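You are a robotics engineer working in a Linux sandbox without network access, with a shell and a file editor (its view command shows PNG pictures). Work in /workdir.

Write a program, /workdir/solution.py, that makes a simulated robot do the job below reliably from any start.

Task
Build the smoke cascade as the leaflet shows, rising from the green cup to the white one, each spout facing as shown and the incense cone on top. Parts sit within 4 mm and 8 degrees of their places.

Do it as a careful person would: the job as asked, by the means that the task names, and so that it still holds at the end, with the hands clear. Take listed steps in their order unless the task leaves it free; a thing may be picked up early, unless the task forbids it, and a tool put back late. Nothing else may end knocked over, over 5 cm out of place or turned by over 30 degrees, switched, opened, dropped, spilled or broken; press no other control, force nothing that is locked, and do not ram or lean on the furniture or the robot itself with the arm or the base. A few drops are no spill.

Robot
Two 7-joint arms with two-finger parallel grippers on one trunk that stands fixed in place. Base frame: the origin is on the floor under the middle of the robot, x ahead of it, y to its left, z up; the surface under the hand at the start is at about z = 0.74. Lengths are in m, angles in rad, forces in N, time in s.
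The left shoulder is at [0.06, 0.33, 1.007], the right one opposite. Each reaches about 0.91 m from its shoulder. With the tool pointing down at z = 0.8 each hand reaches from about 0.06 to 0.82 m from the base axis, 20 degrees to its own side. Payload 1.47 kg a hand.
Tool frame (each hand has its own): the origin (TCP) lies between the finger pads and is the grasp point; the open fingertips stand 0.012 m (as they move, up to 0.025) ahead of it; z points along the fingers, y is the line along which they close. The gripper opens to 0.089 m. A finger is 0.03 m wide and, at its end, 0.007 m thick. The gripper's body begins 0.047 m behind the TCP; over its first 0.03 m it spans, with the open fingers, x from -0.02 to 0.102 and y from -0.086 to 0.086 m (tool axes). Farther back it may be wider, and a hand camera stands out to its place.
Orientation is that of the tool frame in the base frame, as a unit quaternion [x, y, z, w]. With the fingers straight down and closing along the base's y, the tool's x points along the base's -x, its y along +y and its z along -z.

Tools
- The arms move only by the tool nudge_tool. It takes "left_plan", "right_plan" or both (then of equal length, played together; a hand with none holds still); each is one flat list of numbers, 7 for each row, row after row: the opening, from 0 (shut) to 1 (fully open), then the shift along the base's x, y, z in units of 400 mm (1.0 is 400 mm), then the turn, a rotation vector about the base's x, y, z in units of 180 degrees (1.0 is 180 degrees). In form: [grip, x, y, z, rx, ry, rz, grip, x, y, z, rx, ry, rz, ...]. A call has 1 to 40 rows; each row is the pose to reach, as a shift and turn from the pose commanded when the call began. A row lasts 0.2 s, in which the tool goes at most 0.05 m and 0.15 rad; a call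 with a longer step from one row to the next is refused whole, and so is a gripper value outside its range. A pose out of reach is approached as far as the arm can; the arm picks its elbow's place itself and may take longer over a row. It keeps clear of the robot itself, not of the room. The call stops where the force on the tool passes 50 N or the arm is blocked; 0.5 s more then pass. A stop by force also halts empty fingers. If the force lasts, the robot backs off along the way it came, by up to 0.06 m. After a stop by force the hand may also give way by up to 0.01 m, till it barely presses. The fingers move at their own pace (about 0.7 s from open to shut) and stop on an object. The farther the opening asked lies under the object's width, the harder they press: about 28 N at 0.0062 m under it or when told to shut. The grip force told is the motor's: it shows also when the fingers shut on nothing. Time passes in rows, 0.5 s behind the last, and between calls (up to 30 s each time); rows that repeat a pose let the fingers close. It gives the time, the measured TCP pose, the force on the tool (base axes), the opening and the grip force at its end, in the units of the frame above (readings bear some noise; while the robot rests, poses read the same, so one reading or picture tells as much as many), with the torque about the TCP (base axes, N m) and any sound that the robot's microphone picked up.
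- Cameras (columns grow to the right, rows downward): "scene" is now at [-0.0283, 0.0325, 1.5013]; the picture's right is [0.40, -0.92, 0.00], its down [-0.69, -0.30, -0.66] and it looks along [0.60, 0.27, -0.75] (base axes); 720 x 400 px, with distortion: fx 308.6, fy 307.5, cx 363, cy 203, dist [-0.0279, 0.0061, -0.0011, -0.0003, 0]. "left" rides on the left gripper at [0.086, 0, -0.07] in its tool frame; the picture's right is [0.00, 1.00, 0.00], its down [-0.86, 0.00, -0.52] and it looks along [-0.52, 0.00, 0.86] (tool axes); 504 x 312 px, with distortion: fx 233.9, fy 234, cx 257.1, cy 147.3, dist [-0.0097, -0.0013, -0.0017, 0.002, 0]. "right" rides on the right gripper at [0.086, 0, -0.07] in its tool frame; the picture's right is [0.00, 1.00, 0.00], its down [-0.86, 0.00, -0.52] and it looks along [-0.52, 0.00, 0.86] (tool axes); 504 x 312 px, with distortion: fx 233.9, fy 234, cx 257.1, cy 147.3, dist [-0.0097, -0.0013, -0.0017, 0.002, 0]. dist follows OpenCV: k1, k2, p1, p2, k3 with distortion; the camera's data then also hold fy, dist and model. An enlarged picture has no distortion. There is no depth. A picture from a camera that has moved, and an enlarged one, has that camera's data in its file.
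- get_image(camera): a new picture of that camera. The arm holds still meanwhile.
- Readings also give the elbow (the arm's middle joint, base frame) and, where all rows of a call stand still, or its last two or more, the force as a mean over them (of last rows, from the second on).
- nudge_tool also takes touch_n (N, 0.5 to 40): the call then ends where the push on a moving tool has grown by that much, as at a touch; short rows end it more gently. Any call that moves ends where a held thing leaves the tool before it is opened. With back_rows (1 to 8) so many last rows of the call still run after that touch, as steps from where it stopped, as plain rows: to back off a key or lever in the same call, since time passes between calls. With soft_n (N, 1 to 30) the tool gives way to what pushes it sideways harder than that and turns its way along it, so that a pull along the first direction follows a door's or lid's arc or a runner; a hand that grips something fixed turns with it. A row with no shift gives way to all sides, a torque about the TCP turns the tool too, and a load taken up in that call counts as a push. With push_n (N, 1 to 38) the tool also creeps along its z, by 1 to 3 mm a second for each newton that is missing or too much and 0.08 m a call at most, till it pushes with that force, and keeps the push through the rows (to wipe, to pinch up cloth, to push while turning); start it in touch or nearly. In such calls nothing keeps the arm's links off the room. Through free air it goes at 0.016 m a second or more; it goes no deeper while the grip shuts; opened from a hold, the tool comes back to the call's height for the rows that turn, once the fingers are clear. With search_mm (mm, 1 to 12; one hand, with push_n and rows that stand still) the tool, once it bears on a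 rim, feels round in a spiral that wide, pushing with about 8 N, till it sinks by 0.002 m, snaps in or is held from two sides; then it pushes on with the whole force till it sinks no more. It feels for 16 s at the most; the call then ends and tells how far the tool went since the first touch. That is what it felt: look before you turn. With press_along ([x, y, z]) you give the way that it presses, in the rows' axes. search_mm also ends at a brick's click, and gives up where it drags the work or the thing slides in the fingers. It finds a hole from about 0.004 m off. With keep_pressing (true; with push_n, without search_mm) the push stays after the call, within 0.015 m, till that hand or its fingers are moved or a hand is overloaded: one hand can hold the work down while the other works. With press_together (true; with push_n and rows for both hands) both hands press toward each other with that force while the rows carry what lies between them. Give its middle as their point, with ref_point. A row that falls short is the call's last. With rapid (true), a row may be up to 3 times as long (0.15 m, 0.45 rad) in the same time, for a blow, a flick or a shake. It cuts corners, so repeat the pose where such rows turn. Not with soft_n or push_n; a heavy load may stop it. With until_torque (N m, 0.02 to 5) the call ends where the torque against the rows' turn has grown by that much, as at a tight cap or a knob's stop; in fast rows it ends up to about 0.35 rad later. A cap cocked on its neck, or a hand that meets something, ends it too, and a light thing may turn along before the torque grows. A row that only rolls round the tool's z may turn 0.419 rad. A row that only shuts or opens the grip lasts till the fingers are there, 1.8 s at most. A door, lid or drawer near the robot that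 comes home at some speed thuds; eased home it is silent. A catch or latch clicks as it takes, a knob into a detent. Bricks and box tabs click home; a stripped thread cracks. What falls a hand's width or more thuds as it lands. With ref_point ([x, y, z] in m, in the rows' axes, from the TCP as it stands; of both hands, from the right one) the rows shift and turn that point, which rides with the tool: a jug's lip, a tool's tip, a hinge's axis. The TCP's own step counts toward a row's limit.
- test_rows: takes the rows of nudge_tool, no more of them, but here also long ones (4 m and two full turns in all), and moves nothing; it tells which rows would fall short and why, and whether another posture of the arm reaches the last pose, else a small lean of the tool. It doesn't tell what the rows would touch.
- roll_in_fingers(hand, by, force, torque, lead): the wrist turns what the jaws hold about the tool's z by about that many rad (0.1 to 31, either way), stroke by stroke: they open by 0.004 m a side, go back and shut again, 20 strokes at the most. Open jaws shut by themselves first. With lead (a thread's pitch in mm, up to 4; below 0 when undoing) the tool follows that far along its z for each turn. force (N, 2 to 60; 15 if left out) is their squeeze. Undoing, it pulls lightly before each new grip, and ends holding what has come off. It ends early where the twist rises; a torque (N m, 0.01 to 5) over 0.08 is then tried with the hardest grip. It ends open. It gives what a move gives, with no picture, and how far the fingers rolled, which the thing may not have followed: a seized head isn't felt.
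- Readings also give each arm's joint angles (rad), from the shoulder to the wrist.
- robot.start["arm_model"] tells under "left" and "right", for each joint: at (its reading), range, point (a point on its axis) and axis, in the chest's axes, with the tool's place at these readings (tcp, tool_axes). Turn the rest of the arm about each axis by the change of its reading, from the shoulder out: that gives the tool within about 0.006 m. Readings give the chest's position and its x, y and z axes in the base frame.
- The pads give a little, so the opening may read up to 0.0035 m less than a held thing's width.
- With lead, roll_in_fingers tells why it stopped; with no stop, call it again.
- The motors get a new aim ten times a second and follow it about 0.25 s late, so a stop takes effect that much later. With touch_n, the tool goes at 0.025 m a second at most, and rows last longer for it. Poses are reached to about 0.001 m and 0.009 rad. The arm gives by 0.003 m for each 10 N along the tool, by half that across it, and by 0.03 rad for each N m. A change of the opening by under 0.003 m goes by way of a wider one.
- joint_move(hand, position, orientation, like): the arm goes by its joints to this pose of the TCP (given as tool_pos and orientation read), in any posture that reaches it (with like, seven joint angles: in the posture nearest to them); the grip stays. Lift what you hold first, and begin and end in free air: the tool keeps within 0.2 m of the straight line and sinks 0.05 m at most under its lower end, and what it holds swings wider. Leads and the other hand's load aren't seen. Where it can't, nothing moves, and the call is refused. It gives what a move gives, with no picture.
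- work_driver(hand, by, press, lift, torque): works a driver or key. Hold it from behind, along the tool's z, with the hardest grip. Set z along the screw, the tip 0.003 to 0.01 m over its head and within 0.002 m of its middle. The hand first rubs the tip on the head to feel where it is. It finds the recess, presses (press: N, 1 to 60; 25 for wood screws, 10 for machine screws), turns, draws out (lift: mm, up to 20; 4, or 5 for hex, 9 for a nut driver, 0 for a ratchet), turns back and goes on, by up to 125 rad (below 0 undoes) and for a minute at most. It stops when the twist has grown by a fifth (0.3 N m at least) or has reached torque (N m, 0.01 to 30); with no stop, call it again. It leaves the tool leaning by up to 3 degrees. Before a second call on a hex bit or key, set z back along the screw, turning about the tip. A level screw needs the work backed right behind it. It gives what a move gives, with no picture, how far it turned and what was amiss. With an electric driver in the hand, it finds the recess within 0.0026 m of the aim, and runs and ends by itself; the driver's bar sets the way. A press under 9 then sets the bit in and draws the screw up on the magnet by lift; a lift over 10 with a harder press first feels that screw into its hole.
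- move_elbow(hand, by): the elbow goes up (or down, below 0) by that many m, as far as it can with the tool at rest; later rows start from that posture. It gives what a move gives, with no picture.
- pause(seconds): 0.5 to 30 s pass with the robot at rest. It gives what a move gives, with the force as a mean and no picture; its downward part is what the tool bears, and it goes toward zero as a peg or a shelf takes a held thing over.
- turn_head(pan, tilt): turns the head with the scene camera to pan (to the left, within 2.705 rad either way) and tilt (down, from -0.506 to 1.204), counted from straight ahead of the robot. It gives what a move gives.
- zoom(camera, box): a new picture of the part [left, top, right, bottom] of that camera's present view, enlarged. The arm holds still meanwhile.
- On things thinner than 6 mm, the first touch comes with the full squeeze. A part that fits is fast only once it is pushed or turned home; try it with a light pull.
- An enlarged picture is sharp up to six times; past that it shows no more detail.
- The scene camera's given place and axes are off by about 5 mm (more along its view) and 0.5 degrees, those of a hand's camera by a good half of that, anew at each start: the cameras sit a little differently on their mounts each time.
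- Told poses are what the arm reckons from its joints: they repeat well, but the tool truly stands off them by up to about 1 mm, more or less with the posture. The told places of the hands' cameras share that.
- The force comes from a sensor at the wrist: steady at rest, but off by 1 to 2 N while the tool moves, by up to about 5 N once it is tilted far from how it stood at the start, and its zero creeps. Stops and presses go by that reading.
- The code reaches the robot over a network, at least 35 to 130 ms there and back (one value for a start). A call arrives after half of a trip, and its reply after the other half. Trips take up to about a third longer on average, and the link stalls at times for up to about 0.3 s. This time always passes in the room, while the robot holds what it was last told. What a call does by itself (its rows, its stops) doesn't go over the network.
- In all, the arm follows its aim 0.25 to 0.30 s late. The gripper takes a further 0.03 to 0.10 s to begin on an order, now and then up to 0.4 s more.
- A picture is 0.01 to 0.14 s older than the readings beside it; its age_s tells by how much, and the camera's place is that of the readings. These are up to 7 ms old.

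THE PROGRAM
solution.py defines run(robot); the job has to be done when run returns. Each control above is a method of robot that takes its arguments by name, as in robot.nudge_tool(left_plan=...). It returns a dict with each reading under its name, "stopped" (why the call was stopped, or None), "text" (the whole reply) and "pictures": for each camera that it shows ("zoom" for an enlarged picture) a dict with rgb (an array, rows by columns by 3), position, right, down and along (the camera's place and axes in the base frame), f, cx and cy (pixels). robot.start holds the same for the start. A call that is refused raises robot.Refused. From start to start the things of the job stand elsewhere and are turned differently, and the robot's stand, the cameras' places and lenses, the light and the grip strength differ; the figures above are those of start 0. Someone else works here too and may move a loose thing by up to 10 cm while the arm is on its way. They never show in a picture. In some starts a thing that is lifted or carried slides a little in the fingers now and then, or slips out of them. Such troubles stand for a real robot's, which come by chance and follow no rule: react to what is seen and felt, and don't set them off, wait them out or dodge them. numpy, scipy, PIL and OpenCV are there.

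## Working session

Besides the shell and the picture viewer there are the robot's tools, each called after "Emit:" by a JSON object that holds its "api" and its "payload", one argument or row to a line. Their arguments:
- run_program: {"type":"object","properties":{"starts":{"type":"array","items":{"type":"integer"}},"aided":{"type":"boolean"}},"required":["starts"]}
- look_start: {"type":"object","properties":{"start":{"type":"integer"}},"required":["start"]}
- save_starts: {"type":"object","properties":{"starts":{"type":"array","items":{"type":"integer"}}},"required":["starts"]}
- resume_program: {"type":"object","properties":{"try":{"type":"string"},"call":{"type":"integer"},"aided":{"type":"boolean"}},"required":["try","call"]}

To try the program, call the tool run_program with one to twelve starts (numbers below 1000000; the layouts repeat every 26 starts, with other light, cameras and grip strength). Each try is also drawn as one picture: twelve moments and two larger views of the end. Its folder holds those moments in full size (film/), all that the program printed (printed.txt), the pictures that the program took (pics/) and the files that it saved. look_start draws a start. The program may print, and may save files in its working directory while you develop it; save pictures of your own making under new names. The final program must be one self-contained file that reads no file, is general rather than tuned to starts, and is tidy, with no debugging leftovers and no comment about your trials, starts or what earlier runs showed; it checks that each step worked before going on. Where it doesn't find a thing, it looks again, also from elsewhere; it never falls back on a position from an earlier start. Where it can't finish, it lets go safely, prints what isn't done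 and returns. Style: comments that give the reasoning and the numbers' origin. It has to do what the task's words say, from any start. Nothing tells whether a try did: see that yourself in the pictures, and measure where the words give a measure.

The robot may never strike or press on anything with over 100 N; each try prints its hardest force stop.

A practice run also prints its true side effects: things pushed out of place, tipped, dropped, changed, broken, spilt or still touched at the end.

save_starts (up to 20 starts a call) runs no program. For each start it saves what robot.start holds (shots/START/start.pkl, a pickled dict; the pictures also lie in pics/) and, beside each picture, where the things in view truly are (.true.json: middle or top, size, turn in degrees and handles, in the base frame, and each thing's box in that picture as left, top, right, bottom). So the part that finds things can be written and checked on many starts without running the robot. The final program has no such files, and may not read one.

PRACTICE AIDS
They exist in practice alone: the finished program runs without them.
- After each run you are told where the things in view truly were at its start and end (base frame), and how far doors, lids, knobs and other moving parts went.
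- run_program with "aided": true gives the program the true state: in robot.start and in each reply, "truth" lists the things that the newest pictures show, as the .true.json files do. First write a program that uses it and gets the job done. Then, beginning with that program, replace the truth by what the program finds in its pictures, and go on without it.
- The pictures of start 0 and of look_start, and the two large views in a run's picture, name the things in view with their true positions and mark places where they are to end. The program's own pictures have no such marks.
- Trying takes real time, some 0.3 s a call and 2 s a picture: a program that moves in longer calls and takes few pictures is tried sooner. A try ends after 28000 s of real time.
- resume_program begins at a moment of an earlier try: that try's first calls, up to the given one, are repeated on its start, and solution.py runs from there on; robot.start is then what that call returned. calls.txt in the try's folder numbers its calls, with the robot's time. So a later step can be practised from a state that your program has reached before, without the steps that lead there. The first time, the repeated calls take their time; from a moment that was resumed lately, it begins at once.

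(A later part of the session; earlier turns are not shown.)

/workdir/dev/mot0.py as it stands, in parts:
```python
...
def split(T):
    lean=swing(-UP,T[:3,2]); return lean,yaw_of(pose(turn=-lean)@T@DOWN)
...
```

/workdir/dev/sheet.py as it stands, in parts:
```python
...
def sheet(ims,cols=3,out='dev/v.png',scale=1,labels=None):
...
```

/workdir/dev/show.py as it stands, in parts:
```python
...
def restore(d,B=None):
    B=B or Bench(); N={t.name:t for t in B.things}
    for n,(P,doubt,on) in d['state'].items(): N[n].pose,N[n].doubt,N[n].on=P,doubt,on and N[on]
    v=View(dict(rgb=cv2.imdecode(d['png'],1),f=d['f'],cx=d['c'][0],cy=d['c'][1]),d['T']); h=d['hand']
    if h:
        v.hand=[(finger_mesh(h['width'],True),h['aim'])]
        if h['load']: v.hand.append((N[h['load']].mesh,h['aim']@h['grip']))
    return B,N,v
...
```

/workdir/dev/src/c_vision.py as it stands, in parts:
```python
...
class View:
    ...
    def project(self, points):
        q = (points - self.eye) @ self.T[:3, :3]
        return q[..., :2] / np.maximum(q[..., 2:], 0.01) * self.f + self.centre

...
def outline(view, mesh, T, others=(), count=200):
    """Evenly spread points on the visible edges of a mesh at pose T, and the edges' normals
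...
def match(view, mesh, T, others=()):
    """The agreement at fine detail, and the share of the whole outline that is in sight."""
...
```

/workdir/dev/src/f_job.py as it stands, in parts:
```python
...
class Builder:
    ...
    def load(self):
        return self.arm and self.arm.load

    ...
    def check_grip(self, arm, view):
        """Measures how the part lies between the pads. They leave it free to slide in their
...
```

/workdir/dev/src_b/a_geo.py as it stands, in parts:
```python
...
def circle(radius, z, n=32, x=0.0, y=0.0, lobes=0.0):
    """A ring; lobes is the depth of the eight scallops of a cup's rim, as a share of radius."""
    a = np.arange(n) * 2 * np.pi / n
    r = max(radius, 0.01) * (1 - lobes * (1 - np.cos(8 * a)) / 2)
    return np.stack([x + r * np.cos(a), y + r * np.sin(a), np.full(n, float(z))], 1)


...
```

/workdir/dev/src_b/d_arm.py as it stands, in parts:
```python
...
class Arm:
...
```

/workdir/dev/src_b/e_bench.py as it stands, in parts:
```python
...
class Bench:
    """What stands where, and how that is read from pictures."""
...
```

```bash
cd /workdir/dev; cat src/f_job.py
```

```text
# ---------------------------------------------------------------- the job

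CLEAR = 0.015       # the gap kept on the way
HOVER = 0.045       # the height over a grasp from which the part is looked at

# Patches (ahead, left, half depth, half width) that cover the table round the basin.
TILES = [(x, y, 0.16, 0.28) for x in (-0.13, 0.15) for y in (-0.25, 0.25)]

# The part is at pose start, the tool takes it at start @ hold, and place is where on the
# table it is put down again (None if it goes to its goal).
Plan = collections.namedtuple("Plan", "cost arm start hold width place")


def blocked(eye, point, cloud):
    """Whether the cloud comes within 4 mm of the line of sight, short of its last 10 mm."""
    way, to = unit(eye - point), cloud[:, :3] - point
    along = to @ way
    return bool(((along > 0.01) & ((to * to).sum(1) - along ** 2 < 0.004 ** 2)).any())


def ball(centre, radius):
    return centre + np.vstack([np.eye(3), -np.eye(3)]) * radius


class Builder:
    def __init__(self, robot):
        self.robot, self.bench = robot, Bench()
        self.arms = [Arm(robot, side) for side in ("left", "right")]
        self.arm = None             # the arm at work; the other one rests
        self.gaze = robot.start["head pan, tilt"][0]
        self.spots = []             # places that are known to be on the table

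    # ------------------------------------------------------------ getting about

    def route(self, arm, B):
        """Two points by way of which the arm and its load get to pose B, clear of all."""
        cloud = self.bench.cloud()

        def free(P, Q, gap_, height):
            return all(arm.posture(T)[0] > 0.005 and (arm.room(T, cloud) > (gap_, height)).all()
                       for T in arm.line(P, Q, 0.012, 0.12)[::-1])

        def exits(E):
            """Open places next to an end. Nothing overhangs, so straight up is always free."""
            inward = unit((arm.shoulder - E[:3, 3]) * [1, 1, 0])
            sides = [0 * UP, 0.06 * inward, 0.14 * inward, 0.07 * np.cross(UP, inward), -0.07 * np.cross(UP, inward)]
            gap_, height = np.minimum(arm.room(E, cloud) - MM, (CLEAR, 0.04))
            for up, side in itertools.product((0, 0.025, 0.05, 0.08, 0.12, 0.17, 0.23), sides):
                T = shifted(E, UP * up + side)
                if (arm.posture(T)[0] > 0.005 and (arm.room(T, cloud) > (CLEAR, 0.04)).all()
                        and (not side.any() or free(E, T, gap_, height))):
                    yield T, up + 1.5 * norm(side)

        if norm((B - arm.aim)[:3, 3]) < 0.03 and free(arm.aim, B, 3 * MM, 3 * MM):
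            return []
        pairs = itertools.product(exits(arm.aim), exits(B))
        for (P, _), (Q, _) in sorted(pairs, key=lambda pair: pair[0][1] + pair[1][1]):
            if free(P, Q, CLEAR, 0.04):
                return [P, Q]
        raise Trouble(f"no free way for the {arm.side} arm")

    def go(self, arm, T):
        for stop in self.route(arm, T) + [T]:
            if norm((stop - arm.aim)[:3, 3]) > 0.5 * MM or norm(turn_between(stop, arm.aim)) > 0.3 * DEG:
                arm.move(stop)

    def use(self, arm, afresh=False):
        """Makes this the arm at work. One whose first joint nears its stop starts afresh."""
        if afresh or self.arm is not arm or abs(arm.reading("joint angles")[0]) > 2.2:
            if self.load():         # it stays over the table
                self.go(arm, tool_at(np.r_[arm.aim[:2, 3], arm.rest[2, 3]], yaw_of(arm.aim @ DOWN)))
            else:
                self.park()
            self.arm = arm
            arm.ready()

    def travel(self, arm, T):
        self.use(arm)
        self.go(arm, T)

    def park(self):
        if self.arm:
            self.go(self.arm, self.arm.rest)
            self.arm = None

    def load(self):
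        return self.arm and self.arm.load

    # ------------------------------------------------------------ looking

    def scene_views(self, centre, patches):
        """Pictures from the head of patches of table (ahead, left, half depth, half width)."""
        self.park()
        bearing = np.arctan2(centre[1], centre[0])
        # The head is 0.76 m above the table.
        self.robot.turn_head(pan=float(bearing), tilt=float(np.arctan2(0.76, norm(centre[:2]))))
        T = camera_pose(self.robot.get_image(camera="scene")["pictures"]["scene"])
        for x, y, dx, dy in patches:
            points = apply(upright(*centre[:2], TABLE, bearing), grid((x - dx, x + dx), (y - dy, y + dy), (0, 0.04)))
            box = box_round(self.robot.start["pictures"]["scene"], T, points)
            picture = self.robot.zoom(camera="scene", box=[float(b) for b in box])["pictures"]["zoom"]
            yield View(picture, camera_pose(picture))

    def hand_views(self, point, radius, ignore=()):
        """Pictures of what lies within radius of a point, each from another side."""
        options, taken = [], []
        for arm, turn, tilt, far in itertools.product(
                [self.arm] if self.load() else self.arms, np.arange(16) * np.pi / 8, (0, 0.3, -0.3), (0, 0.08, 0.16)):
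            T = tool_at((0, 0, 0), turn, tilt)
            # The point is put above the picture's middle, since the fingers show below it.
            T = shifted(T, point - apply(T @ MOUNT, np.array([0, -0.15, 1]) * (0.17 + radius + far)))
            if arm.reaches(T) and arm.posture(T)[0] > 0.025:
                effort = norm((T - arm.aim)[:3, 3]) + 0.1 * abs(arm.posture(T)[1] - arm.posture(arm.aim)[1])
                options.append((effort + 0.3 * (arm is not self.arm) + 0.5 * abs(tilt) + 4 * far, arm, T))
        for _, arm, T in sorted(options, key=lambda option: option[0]):
            eye = apply(T, MOUNT[:3, 3])
            if (all(unit(eye - point) @ other < 0.85 for other in taken)
                    and (arm.room(T, self.bench.cloud()) > (CLEAR + 0.005, 0.06)).all()
                    and not blocked(eye, point, self.bench.cloud(ignore))):
                taken.append(unit(eye - point))
                self.travel(arm, T)
                yield arm.look(ball(point, radius))

    def inspect(self, thing):
        """A close look at a thing, from a second side if need be; its neighbours profit too."""
        bench = self.bench
        point, radius = thing.middle(), thing.radius + 0.025 + thing.doubt
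        if thing is bench.leaflet:  # it is too big for a picture, so its nearer corner is taken
            point = min(apply(thing.pose, [(0.02, 0.14, 0.04), (0.02, -0.14, 0.04)]),
                        key=lambda corner: min(norm(corner - arm.shoulder) for arm in self.arms))
            radius = 0.16
        for view in itertools.islice(self.hand_views(point, radius, bench.family(thing)), 2):
            if bench.track(view, thing, SURE if thing in bench.parts and not thing.on else GOOD):
                for other in bench.known([thing]):
                    if (other.doubt > 5 * MM and not other.on
                            and view.shows(apply(other.pose, other.corners)).all()):
                        bench.track(view, other, SURE)
                return True
        return False

    def examine(self, part):
        """Close looks from two sides at a part that may lie any way, and on anything."""
        bench, views = self.bench, []
        for view in itertools.islice(self.hand_views(part.middle(), part.radius + 0.03, [part]), 2):
            views.append(view)
            if norm((part.middle() - bench.basin.middle())[:2]) < 0.12:
                bench.track(view, bench.basin, SURE)
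        return len(views) == 2 and bench.pin_down(views, part)

    def search_for(self, thing):
        """Looks round the place where a thing last was, then over the whole table."""
        bench = self.bench
        centre = bench.basin.middle() * [1, 1, 0] + UP * TABLE
        last = centre if thing.last is None else np.r_[thing.last[:2], TABLE]
        thing.on, thing.doubt, is_part = None, ROUGH, thing in bench.parts

        def found(views, spot, reach):
            return (bench.find(list(views), thing, spot, reach, fallen=is_part)
                    and (self.examine(thing) if is_part else self.inspect(thing)))

        # A thing is pushed aside by 0.1 m at most, and a fallen one seldom bounces farther.
        for view in itertools.islice(self.hand_views(last, 0.12 + thing.radius / 2, bench.family(thing)), 3):
            if found([view], last, 0.18):
                return
        if not self.load() and found(self.scene_views(centre, TILES), centre, 0.6):
            return
        spots = grid((-0.14, 0.08), (-0.4, -0.2, 0, 0.2, 0.4), [0])
        for spot in sorted(apply(upright(*centre, np.arctan2(centre[1], centre[0])), spots),
                           key=lambda spot: norm(spot - last)):
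            if found(itertools.islice(self.hand_views(spot, 0.14), 1), spot, 0.2):
                return
        raise Trouble(f"the {thing.name} is not to be seen")

    def relocate(self, thing):
        """For a thing that may not be where it was thought to be."""
        if thing.on:                # its carrier may have been moved
            self.relocate(thing.base())
        elif (thing in self.bench.parts and thing.last is not None
              and norm((thing.last - thing.middle(thing.goal()))[:2]) < 0.03):
            thing.pose = thing.goal()       # it may be in its place, or half in
            if self.examine(thing):
                return
            thing.pose = None
        if thing.pose is None or lean_of(thing.pose) > DEG or not self.inspect(thing):
            self.search_for(thing)

    def survey(self):
        bench = self.bench
        for arm in self.arms:
            calibrated = arm.calibrate()
            arm.move(shifted(arm.aim, UP * max(0, arm.rest[2, 3] - arm.aim[2, 3])))
            arm.move(arm.rest)
            if not (calibrated or arm.calibrate()):
                print(f"The {arm.side} camera's mount could not be measured; its given place is used.")
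        for pan in self.gaze + np.array([0, 0.6, -0.6]):
            centre = np.array([0.6 * np.cos(pan), 0.6 * np.sin(pan), TABLE])
            wide, = self.scene_views(centre, [(0.1, 0, 0.35, 0.45)])
            if bench.find([wide], bench.basin, centre, 0.4):
                break
        else:
            raise Trouble("the basin is not to be seen")
        centre = bench.basin.middle()
        wide, *tiles = self.scene_views(centre, [(0.15, 0, 0.35, 0.4)] + TILES)
        bench.find([wide], bench.leaflet, centre, 0.5)
        sorted_ = bench.find(tiles, bench.holder, centre, 0.55) and bench.sort_stems(max(
            tiles, key=lambda view: view.shows(apply(bench.holder.pose, bench.holder.skin) + UP * 0.05).sum()))
        for part in bench.parts:
            if part not in bench.stems:
                bench.find(tiles, part, centre, 0.6)
        self.spots = [t.middle() for t in bench.known([bench.leaflet])]
        self.relocate(bench.basin)
        if bench.leaflet.pose is None:
            with contextlib.suppress(Trouble):      # it is only wanted as an obstacle
                self.search_for(bench.leaflet)
        elif bench.leaflet.doubt > 5 * MM:
            self.inspect(bench.leaflet)
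        if not sorted_ or bench.holder.doubt > 5 * MM:
            self.relocate(bench.holder)
        if not sorted_:
            views = self.hand_views(bench.holder.middle() + UP * 0.04, 0.13, bench.family(bench.holder))
            any(bench.sort_stems(view) for view in itertools.islice(views, 3))

    # ------------------------------------------------------------ choosing a hold

    def rate(self, arm, T, width, play, rise, watched, cloud):
        """The cost of having the tool at T, and rise above it; infinite where that can't be."""
        if not (arm.reaches(T) and arm.reaches(shifted(T, UP * rise))):
            return np.inf
        room, height = hand_gap(T, width, width + 2 * play, cloud)
        if min(room, height - MM) < 0:
            return np.inf
        reach, roll = arm.posture(T)
        hidden = blocked(apply(T, MOUNT[:3, 3]) + UP * rise, watched, cloud)
        return (3 * max(0, 1 - reach / 0.05) + 6 * max(0, abs(roll) - 2.1) ** 2
                + 0.1 * abs(roll - arm.posture(arm.aim)[1]) + 5 * max(0, 1 - room / (3 * MM)) + 4 * hidden)

    def best_spin(self, arm, part, place, hold, cloud, at_goal):
        """Of the part's equivalent poses at a place, the best for this hold: (cost, pose)."""
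        play, rise = (LET_GO, part.entry + 0.02) if at_goal else (PLAY, HOVER)
        watched = apply(place, UP * (part.entry + 2 * MM)) if at_goal else part.top(place)
        return min(((self.rate(arm, place @ spin @ hold, part.width, play, rise, watched, cloud), place @ spin)
                    for spin in part.spins()), key=first)

    def plan_move(self, part, source, target, to_goal):
        """The best plan that takes a standing part from source to target."""
        cloud, best = self.bench.cloud([part]), Plan(np.inf, *[None] * 5)
        clouds = [cloud[norm((cloud[:, :3] - T[:3, 3])[:, :2]) < 0.25] for T in (source, target)]
        for (cost, hold), arm in itertools.product(part.holds, self.arms):
            cost += 0.5 * (arm is not self.arm)
            if cost < best.cost:
                here, start = self.best_spin(arm, part, source, hold, clouds[0], False)
                if cost + here < best.cost:
                    there, end = self.best_spin(arm, part, target, hold, clouds[1], to_goal)
                    plan = Plan(cost + here + there, arm, start, hold, part.width, None if to_goal else end)
                    best = min(best, plan, key=first)
        return best

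    def free_spots(self, part):
        """Open places on the table, first those that suit both arms. The table is convex,
        so all between two known spots is on it."""
        cloud = self.bench.cloud([part])[::5, :2]
        spots = {tuple(np.round((a + (b - a) * t)[:2] / 0.04) * 0.04)
                 for a in self.spots for b in self.spots for t in (0, 0.25, 0.5)}
        spots = [s for s in map(np.array, spots) if norm(cloud - s).min() > max(part.radius, 0.03) + 0.025]
        return sorted(spots, key=lambda s: max(norm(s - arm.shoulder[:2]) for arm in self.arms))

    def plan(self, part):
        """For a standing part. Where no good hold serves all the way, it gets a stopover on
        the table from which another one does."""
        best = self.plan_move(part, part.pose, part.goal(), True)
        if best.cost > 8:
            for spot, yaw in itertools.product(self.free_spots(part)[:4], part.yaws):
                stopover = upright(*spot, TABLE, yaw)
                rest = 4 + self.plan_move(part, stopover, part.goal(), True).cost
                if rest < best.cost:
                    plan = self.plan_move(part, part.pose, stopover, False)
                    best = min(best, plan._replace(cost=plan.cost + rest), key=first)
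        if best.cost == np.inf:
            raise Trouble(f"no hold on the {part.name} is free and in reach")
        return best

    def best_place(self, arm, part, hold, width, T, spots, cloud):
        """Where on the table to put a part that leans as at pose T: (cost, pose). One that
        will still lie has its top toward the robot, since it is next taken from there."""
        options = [(np.inf, None)]
        for (rank, spot), turn in itertools.product(enumerate(spots), np.arange(12) * np.pi / 6):
            place = upright(0, 0, 0, turn) @ T
            place = part.laid(shifted(place, np.r_[spot, 0] - part.middle(place)))
            cost = 0.1 * rank + 3 * (place[:2, 2] @ unit(spot) + 1) * (lean_of(place) > 1)
            if cost < min(options, key=first)[0]:
                options.append((cost + self.rate(arm, place @ hold, width, PLAY, HOVER, part.top(place), cloud),
                                place))
        return min(options, key=first)

    def plan_turn(self, part):
        """For a fallen part: a hold, and a place to put it down standing or nearer to that."""
        cloud, spots, plans = self.bench.cloud([part]), self.free_spots(part)[:12], []
        for cost, start, hold, width, end in sorted(part.turns(), key=first):
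            if len(plans) > 7 and cost > plans[7].cost:
                break
            T = start @ hold
            if all(hand_gap(shifted(T, UP * up), width, width + 2 * PLAY, cloud)[0] > 0 for up in (0.015, 0.03)):
                for arm in self.arms:
                    here = self.rate(arm, T, width, PLAY, HOVER, part.middle(), cloud)
                    if here < np.inf:
                        there, place = self.best_place(arm, part, hold, width, end, spots, cloud)
                        plans += [Plan(cost + here + there, arm, start, hold, width, place)] * (place is not None)
                plans.sort(key=first)
        # At these tilts the simple rule for the reach is less sure, so the robot is asked.
        for plan in plans[:20]:
            self.use(plan.arm)
            ends = plan.start @ plan.hold, plan.place @ plan.hold
            if plan.arm.can_follow([shifted(T, UP * up) for T in ends for up in (0.07, 0, 0.07)]):
                return plan
        raise Trouble(f"the {part.name} lies where no hold on it is free and in reach")

    # ------------------------------------------------------------ handling

    def pick(self, part, plan):
        """Takes a part up; False if a last look shows that it isn't as the plan has it."""
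        bench, (_, arm, start, hold, width, _) = self.bench, plan
        stands = lean_of(start) < DEG
        if abs(arm.opening - width - 2 * PLAY) > MM:
            arm.open_to(width + 2 * PLAY)
        self.travel(arm, shifted(start @ hold, UP * HOVER))
        part.pose = start
        view = arm.look(ball(part.top() - UP * 0.012 * stands, 0.045 if stands else part.radius + 0.02))
        # Two pictures have placed a fallen part better than this slanting one could.
        if not (bench.track(view, part) if stands else bench.settle(view, part, start, 4 * MM, 0.05)[1] > 0.3):
            part.doubt = ROUGH
            return False
        faced = bench.faced(view, part, part.pose)
        if faced is not None:
            part.pose = faced
        if norm(part.top() - part.top(start)) > 6 * MM or norm(turn_between(start, part.pose)) > 0.15:
            return False
        grasp = part.pose @ hold
        arm.move(shifted(grasp, UP * 0.025))
        left = arm.lower(0.025, 4)
        if left > 1.5 * MM:
            raise Trouble(f"the hand met something on its way down to the {part.name}")
        # A fallen part may settle between the pads into a narrower width.
        for times in (1,) if stands else (1, 2, 3):
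            if not arm.squeezes():
                arm.open_to(max(width - times * SQUEEZE, 0))
        if not arm.squeezes() or arm.width() > width + (2.5 if stands else 6) * MM:
            shut = arm.width()
            arm.open_to(width + 2 * PLAY)
            raise Trouble(f"the fingers shut to {shut / MM:.1f} mm on the {part.name}")
        arm.load, arm.grip = part, inv(shifted(grasp, UP * left)) @ part.pose
        part.pose = part.on = None
        arm.move(shifted(arm.aim, UP * 0.028), 0.008)   # slowly, out of a hole 20 mm deep at most
        return True

    def check_grip(self, arm, view):
        """Measures how the part lies between the pads. They leave it free to slide in their
        own plane and to turn about the closing line."""
        part, fingers = arm.load, view.hand[:-1]
        if not arm.squeezes():
            raise Trouble(f"the {part.name} has left the fingers")
        T = expected = arm.aim @ arm.grip
        frame = arm.aim @ pose((0, 0, fingertip(part.width) - 7 * MM))
        frame = turned(frame, swing(frame[:3, 2], np.cross(frame[:3, 1], np.cross(frame[:3, 1], UP))), frame[:3, 3])
        # One picture can hardly tell a part that sits lower from one that sits farther away.
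        # It is gravity that makes parts slide, so the fit is much freer down than across.
        for reach, turn, step in ((0.015, 0.2, 1.5 * MM), (0.003, 0.04, 0.6 * MM)):
            shifts = grid((-step, 0, step), [0], np.arange(-reach, reach + step / 2, step)) @ frame[:3, :3].T
            turns = np.linspace(-turn, turn, 2 * int(turn * part.height / step / 2 + 1) + 1)
            poses = [turned(T, frame[:3, 1] * a, frame[:3, 3]) for a in turns]
            T = best_of([(view, part.mesh, fingers)], poses, shifts, step)
            if part in self.bench.cups:     # a slanting pad may miss a scallop, and the cup turns
                poses = [T @ upright(0, 0, 0, a * turn) for a in np.linspace(-0.8, 0.8, 9)]
                T = best_of([(view, part.mesh, fingers)], poses, shifts, step)
        spin = 3 if part in self.bench.cups else 0.5 * (part.period > 0)
        slack = np.array([0.06 * MM, 0.1 * MM, 2 * MM, 0.1 * DEG, 2 * DEG, spin * DEG])
        fits = [fit([(view, part.mesh, fingers)], start, frame, slack, expected) for start in (expected, T)]
        scores = [match(view, part.mesh, T, fingers)[0] for T in fits]
        T = fits[int(scores[1] > scores[0] + 0.08)]
        if max(scores) < GOOD:
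            raise Trouble(f"the {part.name} is not to be seen between the fingers")
        arm.grip = inv(arm.aim) @ T
        view.hand[-1] = (part.mesh, T)

    def approach(self, arm):
        """Brings the load over its place, a little aside where it would hide what it is to
        enter; returns the turn about the part's axis that was chosen."""
        part, cloud = arm.load, self.bench.cloud()
        cost, T = self.best_spin(arm, part, part.goal(), inv(arm.grip), cloud, True)
        tool, options = T @ inv(arm.grip), []
        mouth = apply(part.goal(), circle(5, part.entry / MM, 4) * MM)
        back = unit(tool[:3, 0] * [-1, -1, 0])
        for up, aside in itertools.product((0.012, 0.02, 0.03, 0.045, 0.06), (0, 0.012, 0.025, 0.04)):
            over = shifted(tool, UP * (part.entry + up) + back * aside)
            if arm.reaches(over) and arm.room(over, cloud)[0] > (4 * MM if aside else -1):
                seen = in_sight(apply(over, MOUNT[:3, 3]), mouth, [(part.mesh, over @ arm.grip)])
                options.append((up + aside + 0.03 * (~seen).sum(), over))
        if cost == np.inf or not options:
            raise Trouble(f"the {part.name} can't be put in place as it is held")
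        self.travel(arm, min(options, key=first)[1])
        return inv(part.goal()) @ T

    def insert(self, arm):
        """Fits the load to its support and lets go. It is home when it meets resistance at the
        right height; after any other end the hand backs off and looks again."""
        part, bench = arm.load, self.bench
        # A picture is least sure along its line of sight, so further tries feel along that.
        offsets, looked_round = [0, 0, 2, -2, 3.5, -3.5], False
        for _ in range(10):
            spin = self.approach(arm)
            mouth, before = apply(part.goal(), UP * part.entry), arm.aim @ arm.grip
            view = arm.look(np.vstack([ball(mouth, 0.032), apply(before, part.corners * 1.2)]))
            self.check_grip(arm, view)
            if not (bench.track(view, part.support) or looked_round):
                self.relocate(part.support)
                looked_round = True
                if self.next_part() is not part:
                    return
                continue
            if (norm(apply(part.goal(), UP * part.entry) - mouth) > 5 * MM
                    or norm(turn_between(before, arm.aim @ arm.grip)) > 0.06):
                continue
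            sideways = unit(arm.aim[:3, 0] * [1, 1, 0]) * offsets.pop(0) * MM
            home = shifted(part.goal() @ spin @ inv(arm.grip), sideways)
            arm.move(shifted(home, UP * (part.entry + 0.008)), 0.015)
            arm.move(shifted(home, UP * (part.entry + 0.002)), 0.015)
            zero = np.array(arm.reading("wrist_force"))
            if abs(arm.ease(home[2, 3], zero)) < 2.5 * MM and self.seated(arm):
                self.release(arm, part.goal() @ spin, LET_GO)
                return self.check_place(part, arm.look(ball(part.top() - UP * 0.012, 0.045)))
            if arm.ease(home[2, 3] + part.entry + 0.003, zero) > MM:
                self.release(arm, arm.aim @ arm.grip, LET_GO)
                raise Trouble(f"the {part.name} sticks")
            if not offsets:
                break
        raise Trouble(f"the {part.name} does not go home")

    def seated(self, arm):
        """Whether the load, still held, stands straight and deep enough; a part that has
        given way between the pads lets the hand sink just as well."""
        part, grip = arm.load, arm.grip
        arm.move(shifted(arm.aim, UP * (arm.measured()[2, 3] - arm.aim[2, 3])))
        view = arm.look(apply(arm.aim @ grip, part.corners * 1.3))
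        view.hand.insert(0, (part.support.mesh, part.support.pose))
        self.check_grip(arm, view)
        off, arm.grip = inv(part.goal()) @ arm.aim @ arm.grip, grip
        return lean_of(off) < 8 * DEG and abs(off[2, 3]) < 4 * MM

    def check_place(self, part, view):
        """A part counts as fitted once a picture shows it in its place, out of the hand."""
        bench = self.bench
        bench.track(view, bench.basin if part in bench.cups else part.support)
        part.pose = part.goal()
        if not (bench.track(view, part) and part.at_goal()):
            raise Trouble(f"the {part.name} is not seen in its place")
        part.pose, part.on = part.goal(), part.support

    def set_down(self, arm, place):
        """Puts the load on the table by touch, since it may have slid in the fingers."""
        part = arm.load
        self.travel(arm, shifted(place @ inv(arm.grip), UP * 0.02))
        arm.lower(0.03, 3)
        if lean_of(place) < (part.rights + 5) * DEG:
            place = upright(*place[:2, 3], TABLE, yaw_of(place))
        self.release(arm, place, PLAY)
        part.doubt = ROUGH

    def put_away(self, arm):
        """Puts the load down on a free spot, standing if it hangs about upright."""
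        part, T = arm.load, arm.aim @ arm.grip
        if lean_of(T) < 25 * DEG:
            T = upright(0, 0, 0, yaw_of(T))
        _, place = self.best_place(arm, part, inv(arm.grip), arm.width(), T, self.free_spots(part),
                                   self.bench.cloud())
        if place is None:
            raise Trouble(f"there is no room to put the {part.name} down")
        self.set_down(arm, place)

    def release(self, arm, T, play):
        part, arm.load = arm.load, None
        self.bench.set(part, T, MM)
        arm.open_to(arm.width() + 2 * play)
        arm.move(shifted(arm.aim, UP * HOVER), 0.012)

    # ------------------------------------------------------------ step by step

    def next_part(self):
        return next((part for part in self.bench.parts if part.on is not part.support), None)

    def advance(self, part):
        """Does the next thing for a part, by where it is now."""
        if self.load() is part and lean_of(self.arm.aim @ self.arm.grip) < 25 * DEG:
            self.insert(self.arm)
        elif self.load():
            self.put_away(self.arm)
        elif part.pose is None or part.doubt > 5 * MM:
            self.relocate(part)
        elif part.at_goal():
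            part.pose, part.on = part.goal(), part.support
        else:
            for other in self.bench.known([part]):      # the hand needs to know its neighbours well
                if other.doubt > 5 * MM and norm(apply(other.pose, other.skin) - part.middle()).min() < 0.09:
                    self.inspect(other.base())
            plan = self.plan(part) if lean_of(part.pose) < DEG else self.plan_turn(part)
            if self.pick(part, plan) and plan.place is not None:
                self.set_down(plan.arm, plan.place)

    def recover(self, part, again):
        """After a step that failed. A part that is still held gets one more try, with the
        arm in a fresh posture, and after that a new hold."""
        arm = self.arm
        if not self.load():
            part.doubt = ROUGH
        elif not arm.squeezes():
            arm.load = None
        else:
            self.use(arm, afresh=True)
            if again:
                self.put_away(arm)

    def build(self):
        failures, failed = collections.Counter(), False
        # A part takes two or three steps; the rest is for mishaps.
        for _ in range(100):
            part = self.next_part()
            if part is None:
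                return
            try:
                if failed:
                    failed = False
                    self.recover(part, failures[part] > 1)
                self.advance(part)
            except (Trouble, self.robot.Refused) as trouble:
                failures[part], failed = failures[part] + 1, True
                if failures[part] > 6:
                    raise
                print(f"Trying again: {trouble}.")
        raise Trouble("it takes too many steps")

    def wind_up(self):
        """Leaves the hands empty and clear of the work."""
        arm = self.arm
        if self.load() and arm.squeezes():
            with contextlib.suppress(Trouble, self.robot.Refused):
                self.put_away(arm)
        if self.load() and arm.squeezes():      # then onto whatever is under it
            with contextlib.suppress(Trouble, self.robot.Refused):
                any(arm.lower(0.1, 3) > 3 * MM for _ in range(4))
                self.release(arm, arm.aim @ arm.grip, LET_GO)
        self.park()


def run(robot):
    builder = Builder(robot)
    for stage in (lambda: (builder.survey(), builder.build()), builder.wind_up):
        try:
            stage()
        except (Trouble, robot.Refused) as trouble:
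            print(f"Stopped: {trouble}.")
    left = [part.name for part in builder.bench.parts if part.on is not part.support]
    print(f"Not fitted: {', '.join(left)}." if left else "The smoke cascade is built.")
```

```bash
cd /workdir/dev; cat z_dev.py; echo ------; cat x6.py; echo ------; cat reg.py; echo ------; cat lib.py; echo -----; cat d.sh ed.py; nproc; free -g; ls /workdir; ls /workdir/* | head -80
```

```text
# ================================================================ development only
import pickle,time,traceback
np.set_printoptions(precision=1,suppress=True,linewidth=220)
_D={'txt':[],'calls':[],'vis':[],'truth':[],'states':{},'t':0,'b':None}
def _log(*a): _D['txt'].append(f"{_D['t']:6.1f} #{len(_D['calls'])} "+' '.join(str(x) for x in a))
def _six(T): return np.r_[T[:3,3]*1000,turn_between(np.eye(4),T)/DEG]
_print=print
def print(*a): _log('PRINT',*a); _print(f"[{_D['t']:.0f}s]",*a)
class _Rec:
    def __init__(s,robot): s.robot=robot; s.start=robot.start; s.Refused=robot.Refused
    def __getattr__(s,n):
        def f(**kw):
            r=getattr(s.robot,n)(**kw); _D['calls'].append((n,kw,{k:v for k,v in r.items() if k!='pictures'})); _D['t']=r.get('time',_D['t'])
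            if 'truth' in r: _D['truth']=r['truth']
            for l in r['text'].split('\n'):
                if any(w in l for w in('sound','heard','thud','click','crack')): _log('TEXT',l)
            if r.get('stopped') and 'as much as was asked' not in r['stopped']: _log('STOP',r['stopped'])
            return r
        return f
def _true(t,T):
    for x in _D['truth']:
        if x['name'].replace(' spouted','').replace('black ','').replace('brass cone ','')==t.name and norm(np.array(x['centre'])-t.middle(T))<0.15:
            if t.name=='leaflet': return ''
            return f"err {(apply(T,t.corners.mean(0))-x['centre'])*1000} {wrap(yaw_of(T)-x['yaw']*DEG,t.period or 1e-9)/DEG:.1f} truetilt {x['tilt']}"
    return ''
def _snap(kind,view,name,extra=None):
    B=_D['b'].bench; a=_D['b'].arm
    _D['vis'].append(dict(kind=kind,name=name,png=cv2.imencode('.png',view.rgb.astype(np.uint8))[1],T=view.T,f=view.f,c=view.centre,t=_D['t'],
        state={t.name:(t.pose,t.doubt,t.on and t.on.name) for t in B.things},hand=view.hand and dict(width=a.width(),aim=a.aim,load=a.load and a.load.name,grip=a.grip),truth=_D['truth'],extra=extra))
    return _D['vis'][-1]
def _wrap(cls,name):
    def deco(g):
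        f=getattr(cls,name); setattr(cls,name,lambda *a,**k:g(f,*a,**k))
    return deco
@_wrap(Bench,'settle')
def _(f,*a): _D['settle']=f(*a); return _D['settle']
@_wrap(Bench,'track')
def _(f,s,view,t,*a):
    d=_snap('track',view,t.name); P=t.pose; r=f(s,view,t,*a); T,sc,sh=_D['settle']; d['out']=t.pose if r else T
    _log(f"v{len(_D['vis'])-1} track {t.name} {r} m{sc:.2f} sh{sh:.2f} d{(t.top(d['out'])-t.top(P))[:2]*1000} {turn_between(P,d['out'])[2]/DEG:.1f}",_true(t,d['out'])); return r
@_wrap(Bench,'find')
def _(f,s,views,t,c,reach,**k):
    ds=[_snap('find',v,t.name,(c,reach)) for v in views] if k or t.name in('basin','leaflet','stem holder') else []
    t0=time.time(); r=f(s,views,t,c,reach,**k)
    for d in ds: d['out']=t.pose if r else None
    _log(f"v{len(_D['vis'])-1} find {t.name} {r} {time.time()-t0:.1f}s",f"lean{lean_of(t.pose)/DEG:.0f} "+_true(t,t.pose) if r else ''); return r
@_wrap(Bench,'tumble')
def _(f,*a): r=f(*a); _D.setdefault('tumbles',[]).append(r); return r
@_wrap(Bench,'pin_down')
def _(f,s,views,t):
    ds=[_snap('pin',v,t.name) for v in views]; t0=time.time(); _D['tumbles']=[]; r=f(s,views,t); T=t.pose if r else max(_D['tumbles'],key=lambda x:x[1])[0]
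    for d in ds: d['out']=T
    _log(f"v{len(_D['vis'])-2} pin {t.name} {r} {time.time()-t0:.1f}s lean{lean_of(T)/DEG:.0f} up{(T-t.laid(T))[2,3]*1000:.1f}",_true(t,T),' '.join(f'{lean_of(P)/DEG:.0f}:{m:.2f}' for P,m in _D['tumbles'])); return r
@_wrap(Builder,'check_grip')
def _(f,s,arm,view):
    d=_snap('grip',view,arm.load.name); G=arm.grip; d['out']=arm.aim@G; f(s,arm,view); d['out']=arm.aim@arm.grip; p=arm.load
    _log(f"v{len(_D['vis'])-1} grip {p.name} w{arm.width()*1000:.1f} m{match(view,p.mesh,d['out'],view.hand[:-1])[0]:.2f} foot(tool){(arm.grip-G)[:3,3]*1000} {turn_between(G,arm.grip)/DEG}",_true(p,d['out']))
def _plan(f,s,p):
    t0=time.time(); r=f(s,p); T=r.start@r.hold; tl=lambda T:round(np.arcsin(-T[2,0])/DEG)
    _log(f"PLAN {p.name} {r.arm.side} c{r.cost:.1f} w{r.width*1000:.0f} tilt{tl(T)} post{np.array(r.arm.posture(T))*[1000,1]}",'' if r.place is None else f"-> {r.place[:2,3]*1000} tilt{tl(r.place@r.hold)} lean{lean_of(r.place)/DEG:.0f}",f"{time.time()-t0:.1f}s"); return r
_wrap(Builder,'plan')(_plan); _wrap(Builder,'plan_turn')(_plan)
@_wrap(Arm,'can_follow')
def _(f,s,stops):
    r=f(s,stops)
    if not r: _log('CANT',s.side,_D['calls'][-1][2]['text'][:150])
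    return r
@_wrap(Arm,'lower')
def _(f,s,depth,force):
    r=f(s,depth,force); _log(f"lower {depth*1000:.1f} left {r*1000:.1f} F{s.reading('wrist_force')} {'touch' if s.reply['stopped'] else ''} side{s.aim[:3,:2].T@(s.measured()-s.aim)[:3,3]*1000}"); return r
@_wrap(Arm,'ease')
def _(f,s,h,zero):
    n=len(_D['calls']); A=s.aim; r=f(s,h,zero); C=[c[2] for c in _D['calls'][n:]]
    _log(f"ease left {r*1000:.1f} side{A[:3,:2].T@(s.aim-A)[:3,3]*1000}",' '.join(f"{(c[s.side+'_tool_pos'][2]+s.offset[2]-h)*1000:.0f}"+(f"/{norm(c[s.side+'_wrist_force']-zero):.0f}" if norm(c[s.side+'_wrist_force']-zero)>1.5 else '') for c in C)); return r
def _state(b):
    return dict(things={t.name:(t.pose,t.doubt,t.on and t.on.name,t.last) for t in b.bench.things},spots=b.spots,arm=b.arm and b.arm.side,
        arms=[dict(mount=a.mount,offset=a.offset,aim=a.aim,opening=a.opening,grip=a.grip,reply={k:v for k,v in a.reply.items() if k!='pictures'},load=a.load and a.load.name) for a in b.arms],
        cams={k:{**v,'rgb':np.zeros(v['rgb'].shape,bool)} for k,v in b.robot.start['pictures'].items()})
@_wrap(Builder,'recover')
def _(f,s,*a): _D['states'][len(_D['calls'])]=_state(s); _log('STATE'); return f(s,*a)
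@_wrap(Builder,'advance')
def _(f,s,*a): _D['states'][len(_D['calls'])]=_state(s); return f(s,*a)
@_wrap(Arm,'move')
def _(f,s,T,*a):
    try: f(s,T,*a)
    except Trouble: _log('MOVEFAIL',_six(T),_six(s.aim),s.reading('joint angles'),s.posture(T)); raise
    if norm(np.array(s.reading('wrist_force')))>8: _log('FORCE',s.reading('wrist_force'))
@_wrap(Arm,'calibrate')
def _(f,s): r=f(s); _log('calib',s.side,r,_six(inv(MOUNT)@s.mount)); return r
@_wrap(Builder,'__init__')
def _(f,s,robot): _D['b']=s; f(s,robot)
_run=run
def run(robot):
    t0=time.time()
    try: _run(_Rec(robot))
    except Exception: _log(traceback.format_exc()); _print(traceback.format_exc()[-600:])
    finally:
        _log('real',round(time.time()-t0)); open('dev.txt','w').write('\n'.join(_D['txt'])+'\n'); pickle.dump({k:_D[k] for k in('calls','vis','states')},open('log.pkl','wb'))
------
# deliberate drops on the way: every part once, at a random distance after lift-off
import random
DROP_P=1.0; DROP_MAX=0.30
def _drops(robot): 
    if 'rnd' not in _D: _D['rnd']=random.Random(int(sum(robot.start['left_joint angles'])*1e4)+SEED); _D['drop']={}
    return _D['rnd']
SEED=1
@_wrap(Arm,'move')
def _(f,s,T,step=0.04):
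    r=_drops(s.robot); p=s.load
    if p is not None:
        D=_D['drop']
        if p.name not in D: D[p.name]=r.uniform(0.04,DROP_MAX) if r.random()<DROP_P else 1e9
        d=norm((T-s.aim)[:3,3])
        if D[p.name]<d and step==0.04:
            poses=s.line(s.aim,T,step); k=int(D[p.name]/d*len(poses)); D[p.name]=1e9; poses=(poses+[T]*3)[:k+3]
            rows=s.rows(poses); v=rows[s.side+'_plan']
            for i in range(k,len(poses)): v[7*i]=min(1,(s.width()+0.008)/WIDEST)
            s.reply=s.robot.nudge_tool(**rows); s.aim=poses[-1]; s.robot.pause(seconds=1); s.open_to(s.opening)
            P=poses[k]@s.grip; p.last=p.middle(P); _log('DROP',p.name,'at',p.last*1000,'basin',norm((p.last-_D['b'].bench.basin.middle())[:2])*1000)
            raise Trouble('dropped')
        D[p.name]-=d*(step==0.04)
    return f(s,T,step)
@_wrap(Builder,'insert')
def _(f,s,arm):
    try: return f(s,arm)
    finally: _D['drop'][arm.load.name if arm.load else '']=1e9
@_wrap(Arm,'ease')
def _(f,s,*a): _D['drop'][s.load.name]=1e9; return f(s,*a)
_print0=_print
def _print(*a):
    if 'dropped' not in a[-1]: _print0(*[str(x)[:110] for x in a])
------
# re-run logged vision calls with the current source: python3 reg.py KIND PATTERN...
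from show import *
from multiprocessing import Pool
import os; os.environ['OMP_NUM_THREADS']='1'; cv2.setNumThreads(1)
def true_of(d,name):
    for x in d['truth']:
        if x['name'].replace(' spouted','').replace('black ','').replace('brass cone ','')==name and x['centre'][1]<0.8: return x
def one(a):
    kind,f=a; L=pickle.load(open(f,'rb')); B=Bench(); out=[]; V=L.get('vis',[]); run=f.split('/')[3]
    for i,d in enumerate(V):
        if d['kind']!=kind or d['name']=='leaflet': continue
        x=true_of(d,d['name'])
        if x is None: continue
        _,N,v=restore(d,B); t=N[d['name']]; t0=time.time()
        if kind=='grip':
            h=d['hand']; a=Arm.__new__(Arm); a.aim,a.grip,a.load=h['aim'],h['grip'],t; a.squeezes=lambda:True; b=Builder.__new__(Builder); b.bench=B
            try: b.check_grip(a,v); ok=True
            except Trouble: ok=False
            T=a.aim@a.grip; m=match(v,t.mesh,T,v.hand[:1])[0]; e0=norm(apply(h['aim']@h['grip'],t.corners.mean(0))-x['centre'])
        elif kind=='track':
            res=[]; f0=B.settle; B.settle=lambda *a:(res.append(Bench.settle(B,*a)),res[-1])[1]; e0=norm(apply(t.pose,t.corners.mean(0))-x['centre'])
            ok=B.track(v,t); T=t.pose if ok else res[-1][0]; m=res[-1][1]
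        e=(apply(T,t.corners.mean(0))-x['centre'])*1000
        out.append((run,i,t.name.split()[-1],ok,float(m),e,e0*1000,abs(lean_of(T)/DEG-x['tilt']),time.time()-t0))
    return out
if __name__=='__main__':
    fs=[f for p in sys.argv[2:] for f in sorted(glob.glob(f'/workdir/runs/{p}*/log.pkl'))]
    R=[r for o in Pool(2).map(one,[(sys.argv[1],f) for f in fs],1) for r in o]
    for n in sorted({r[2] for r in R}):
        G=[r for r in R if r[2]==n and norm(r[5])<4.5]; X=[r for r in R if r[2]==n and norm(r[5])>=4.5]
        print(n,len(G),'m',np.percentile([r[4] for r in G],[0,3,10,50]),'err',np.percentile([norm(r[5]) for r in G],[50,95]),'lean',np.percentile([r[7] for r in G],[95,100]),'t',round(np.mean([r[8] for r in G]),2),'rejected',sum(not r[3] for r in G))
        print('   bad:',' '.join(f"{r[0][1:3]}/{r[0][-2:]}:{r[1]}{'!' if r[3] else ''}({r[4]:.2f},{r[6]:.0f}>{norm(r[5]):.0f})" for r in X))
        if sys.argv[1]=='grip': print('   fixed:',' '.join(f"{r[0][1:3]}/{r[0][-2:]}:{r[1]}({r[6]:.0f}>{norm(r[5]):.0f})" for r in G if r[6]>4.5))
------
import sys,pickle,glob,time,json
sys.path.insert(0,'/workdir/dev')
from sheet import sheet
for _f in sorted(glob.glob('/workdir/dev/src/[a-y]_*.py')): exec(compile(open(_f).read(),_f,'exec'))
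np.set_printoptions(precision=2,suppress=True,linewidth=200)
def load(run): return pickle.load(open(glob.glob(f'/workdir/runs/{run}*/log.pkl')[0],'rb'))
def pic(r): return list(r['pictures'].values())[0]
def draw(v,items,k=1,gamma=0.7,occ=(),count=400):
    im=cv2.resize((255*(v.rgb/255.)**gamma).astype(np.uint8),None,fx=k,fy=k,interpolation=cv2.INTER_CUBIC)
    for i,(m,T) in enumerate(items):
        for p in v.project(outline(v,m,T,[o for j,o in enumerate(items) if j!=i]+list(occ),count)[0]):
            if np.abs(p).max()<5000: cv2.circle(im,tuple(np.round(((p+0.5)*k-0.5)*16).astype(int)),10,(255,0,0),-1,cv2.LINE_AA,4)
    return im
def toolT(s,h):
    T=pose(s[h+'_tool_pos']); T[:3,:3]=Rotation.from_quat(s[h+'_orientation']).as_matrix(); return T
def six(T): return np.r_[T[:3,3]*1000,turn_between(np.eye(4),T)/DEG]
def builder(run,call):
    st=load(run)['states']; st=st[max(k for k in st if k<=call)]
    b=Builder(type('R',(),{'start':{**st['arms'][0]['reply'],'pictures':st['cams'],'head pan, tilt':[0,0]}})); N={t.name:t for t in b.bench.things}
    for n,(P,d,on,last) in st['things'].items(): N[n].pose,N[n].doubt,N[n].on,N[n].last=P,d,on and N[on],last
    b.spots=st['spots']
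    for a,s in zip(b.arms,st['arms']):
        a.__dict__.update(s); a.load=s['load'] and N[s['load']]
        if st['arm']==a.side: b.arm=a
    return b,N
-----
#!/bin/bash
# d.sh RUN [from to]
f=$(ls -d /workdir/runs/$1*|head -1)/dev.txt
awk -v a=${2:-0} -v b=${3:-9999} '$1>=a && $1<=b' $f | sed 's/  */ /g; s/\[ /[/g; s/ \]/]/g; s/truetilt/tt/; s/foot(tool)//; s/True/T/' | cut -c1-170
def sub(f,a,b):
    f='/workdir/dev/'+f; s=open(f).read(); assert s.count(a)==1,(f,a,s.count(a)); open(f,'w').write(s.replace(a,b))
def between(f,a,b,new):
    f='/workdir/dev/'+f; s=open(f).read(); i=s.index(a); j=s.index(b,i) if b else len(s); open(f,'w').write(s[:i]+new+s[j:])
2
               total        used        free      shared  buff/cache   available
Mem:               3           0           2           0           1           3
Swap:              0           0           0
__pycache__
dev
pics
runs
shots
solution.py
start0
/workdir/solution.py

/workdir/__pycache__:
solution.cpython-313.pyc

/workdir/dev:
all0.png
all1.png
all2.png
base.py
basin_fit.pkl
c1.py
c2.py
c3.py
c4.py
d.sh
ed.py
fit_basin.py
fit_fing.py
fit_parts.py
fit_parts2.py
fitlib.py
g1.py
g2.py
geo.py
lib.py
mk.sh
mot0.py
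q.py
reg.py
sheet.py
show.py
show2.py
slides.py
src
src_b
src_old
stats.py
t1.py
t2.py
t3.py
v.png
v2.png
x1.py
x2.py
x3.py
x4.py
x5.py
x6.py
z_data.py
z_dev.py

/workdir/pics:

/workdir/runs:
002_start1
004_start1
005_start1
006_start1
007_start1
008_start1
009_start1
010_start1
011_start1
012_start26
012_start28
012_start29
012_start32
012_start33
012_start35
012_start39
012_start42
012_start45
012_start47
012_start49
012_start50
013_start26
014_start26
015_start26
015_start27
```

```bash
cd /workdir/dev; cat show.py; cat show2.py; ls /workdir/runs | tail -30; time python3 reg.py grip 020 021 022 023 024 025
```

```text
# python3 show.py RUN i j k ... : overlays of logged vision calls
from lib import *
def restore(d,B=None):
    B=B or Bench(); N={t.name:t for t in B.things}
    for n,(P,doubt,on) in d['state'].items(): N[n].pose,N[n].doubt,N[n].on=P,doubt,on and N[on]
    v=View(dict(rgb=cv2.imdecode(d['png'],1),f=d['f'],cx=d['c'][0],cy=d['c'][1]),d['T']); h=d['hand']
    if h:
        v.hand=[(finger_mesh(h['width'],True),h['aim'])]
        if h['load']: v.hand.append((N[h['load']].mesh,h['aim']@h['grip']))
    return B,N,v
def overlay(d,B=None,k=1):
    B,N,v=restore(d,B); t=N[d['name']]; T=d.get('out')
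    if T is None: return draw(v,[],k)
    return draw(v,[(t.mesh,T)],k,occ=v.hand[:1] if d['kind']=='grip' else B.blockers(v,t,T) if t.pose is not None else v.hand,count=250)
if __name__=='__main__':
    V=load(sys.argv[1])['vis']; idx=[j for a in sys.argv[2:] for j in (range(*map(int,a.split(':'))) if ':' in a else [int(a)])]; B=Bench()
    k=1.5 if len(idx)<=4 else 1
    ims=[overlay(V[i],B,k) for i in idx]; ims=[cv2.resize(i,(int(504*k),int(504*k*i.shape[0]/i.shape[1])),interpolation=cv2.INTER_AREA) if i.shape[1]>504*k+2 else i for i in ims]
    sheet(ims,2 if len(idx)<=4 else 3,'/workdir/dev/v.png',labels=[f"{i} {V[i]['kind']} {V[i]['name']}" for i in idx])
# python3 show2.py RUN:i RUN:j ...
from show import *
B=Bench(); C={}; ims=[]; lab=[]
for a in sys.argv[1:]:
    r,i=a.split(':'); V=C.setdefault(r,None) or load(r)['vis']; C[r]=V
    for i in map(int,i.split(',')):
        im=overlay(V[i],B,1); ims.append(cv2.resize(im,(504,312),interpolation=cv2.INTER_AREA)); lab.append(f"{r[-2:]}:{i} {V[i]['kind']} {V[i]['name']}")
sheet(ims,3,'/workdir/dev/v.png',labels=lab)
018_start32
019_start27
020_start27
020_start30
020_start34
020_start36
021_start37
021_start38
021_start40
021_start41
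021_start43
021_start44
021_start45
021_start46
021_start47
021_start48
021_start49
021_start50
022_start38
023_start38
024_start40
024_start41
024_start45
024_start47
024_start48
024_start49
025_start27
025_start30
025_start36
025_start45
collar 24 m [0.62 0.63 0.67 0.73] err [1.24 2.89] lean [0.81 0.89] t 0.12 rejected 0
   bad: 
   fixed: 
cone 24 m [0.66 0.69 0.73 0.8 ] err [1.66 3.1 ] lean [2.96 3.11] t 0.1 rejected 0
   bad: 
   fixed: 
cup 156 m [0.58 0.61 0.64 0.73] err [1.64 2.78] lean [1.72 2.72] t 0.38 rejected 0
   bad: 
   fixed: 
stem 250 m [0.51 0.55 0.62 0.72] err [1.86 3.14] lean [  2.33 179.89] t 0.1 rejected 0
   bad: 20/27:15!(0.63,2>6) 20/27:43!(0.71,3>15) 20/27:49!(0.74,4>14) 20/27:52!(0.69,1>6) 20/27:55!(0.72,3>14) 20/27:58!(0.71,2>14) 20/27:61!(0.71,2>13) 20/27:69!(0.68,1>6) 20/27:86!(0.70,1>5) 20/27:91!(0.69,2>15) 20/27:94!(0.71,2>16) 20/27:100!(0.71,3>15) 20/30:14!(0.72,1>10) 20/30:27!(0.59,2>7) 20/36:39!(0.77,2>10) 20/36:42!(0.76,1>10) 20/36:48!(0.75,2>10) 20/36:55!(0.74,2>10) 20/36:58!(0.72,2>9) 20/36:61!(0.76,1>10) 20/36:64!(0.76,2>9) 20/36:77!(0.75,2>9) 21/37:29!(0.64,2>7) 21/40:15!(0.68,3>12) 21/41:58!(0.67,2>7) 21/41:61!(0.74,2>8) 21/43:26!(0.58,2>8) 21/44:16!(0.77,2>5) 21/50:14!(0.65,2>6) 24/40:14!(0.69,2>12) 24/47:12!(0.66,2>6) 24/47:51!(0.69,2>10) 24/48:13!(0.80,2>5) 24/48:40!(0.70,8>8) 24/48:42!(0.69,8>8) 24/48:44!(0.70,8>8) 24/48:46!(0.71,8>7) 24/48:48!(0.67,8>5) 24/49:15!(0.73,2>10) 24/49:59!(0.69,1>10) 25/27:23!(0.75,2>6) 25/27:121!(0.66,13>12) 25/27:123!(0.66,12>12) 25/27:125!(0.67,12>12) 25/27:127!(0.66,13>13) 25/27:129!(0.66,13>12) 25/36:16!(0.70,7>5) 25/36:18!(0.70,6>6) 25/36:20!(0.61,5>6)
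   fixed: 
real	0m54.204s
user	1m44.180s
sys	0m1.886s
```

```bash
cd /workdir/dev; cat > g3.py <<'E'
# overlay of grip views: expected (red) and new result (green)
from show import *
B=Bench(); ims=[]; lab=[]
for a in sys.argv[1:]:
    r,i=a.split(':'); V=load(r)['vis']
    for i in map(int,i.split(',')):
        d=V[i]; _,N,v=restore(d,B); t=N[d['name']]; h=d['hand']; a=Arm.__new__(Arm); a.aim,a.grip,a.load=h['aim'],h['grip'],t; a.squeezes=lambda:True; b=Builder.__new__(Builder); b.bench=B
        E=a.aim@a.grip
        try: b.check_grip(a,v)
        except Trouble: pass
        im=cv2.resize((255*(v.rgb/255.)**0.6).astype(np.uint8),None,fx=1.5,fy=1.5,interpolation=cv2.INTER_CUBIC)
        for T,c in((E,(255,0,0)),(a.aim@a.grip,(0,255,0))):
            for p in v.project(outline(v,t.mesh,T,v.hand[:1],120)[0]): cv2.circle(im,tuple(np.round(((p+0.5)*1.5-0.5)*16).astype(int)),12,c,-1,cv2.LINE_AA,4)
        ims.append(im[:,190:570]); lab.append(f"{r[-2:]}:{i} {match(v,t.mesh,E,v.hand[:1])[0]:.2f} {match(v,t.mesh,a.aim@a.grip,v.hand[:1])[0]:.2f}")
sheet(ims,4,'/workdir/dev/v.png',labels=lab)
E
python3 g3.py 020_start27:43,55,91 020_start30:14 020_start36:39,55 024_start47:51 024_start49:59
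```

```text
(no output)
```

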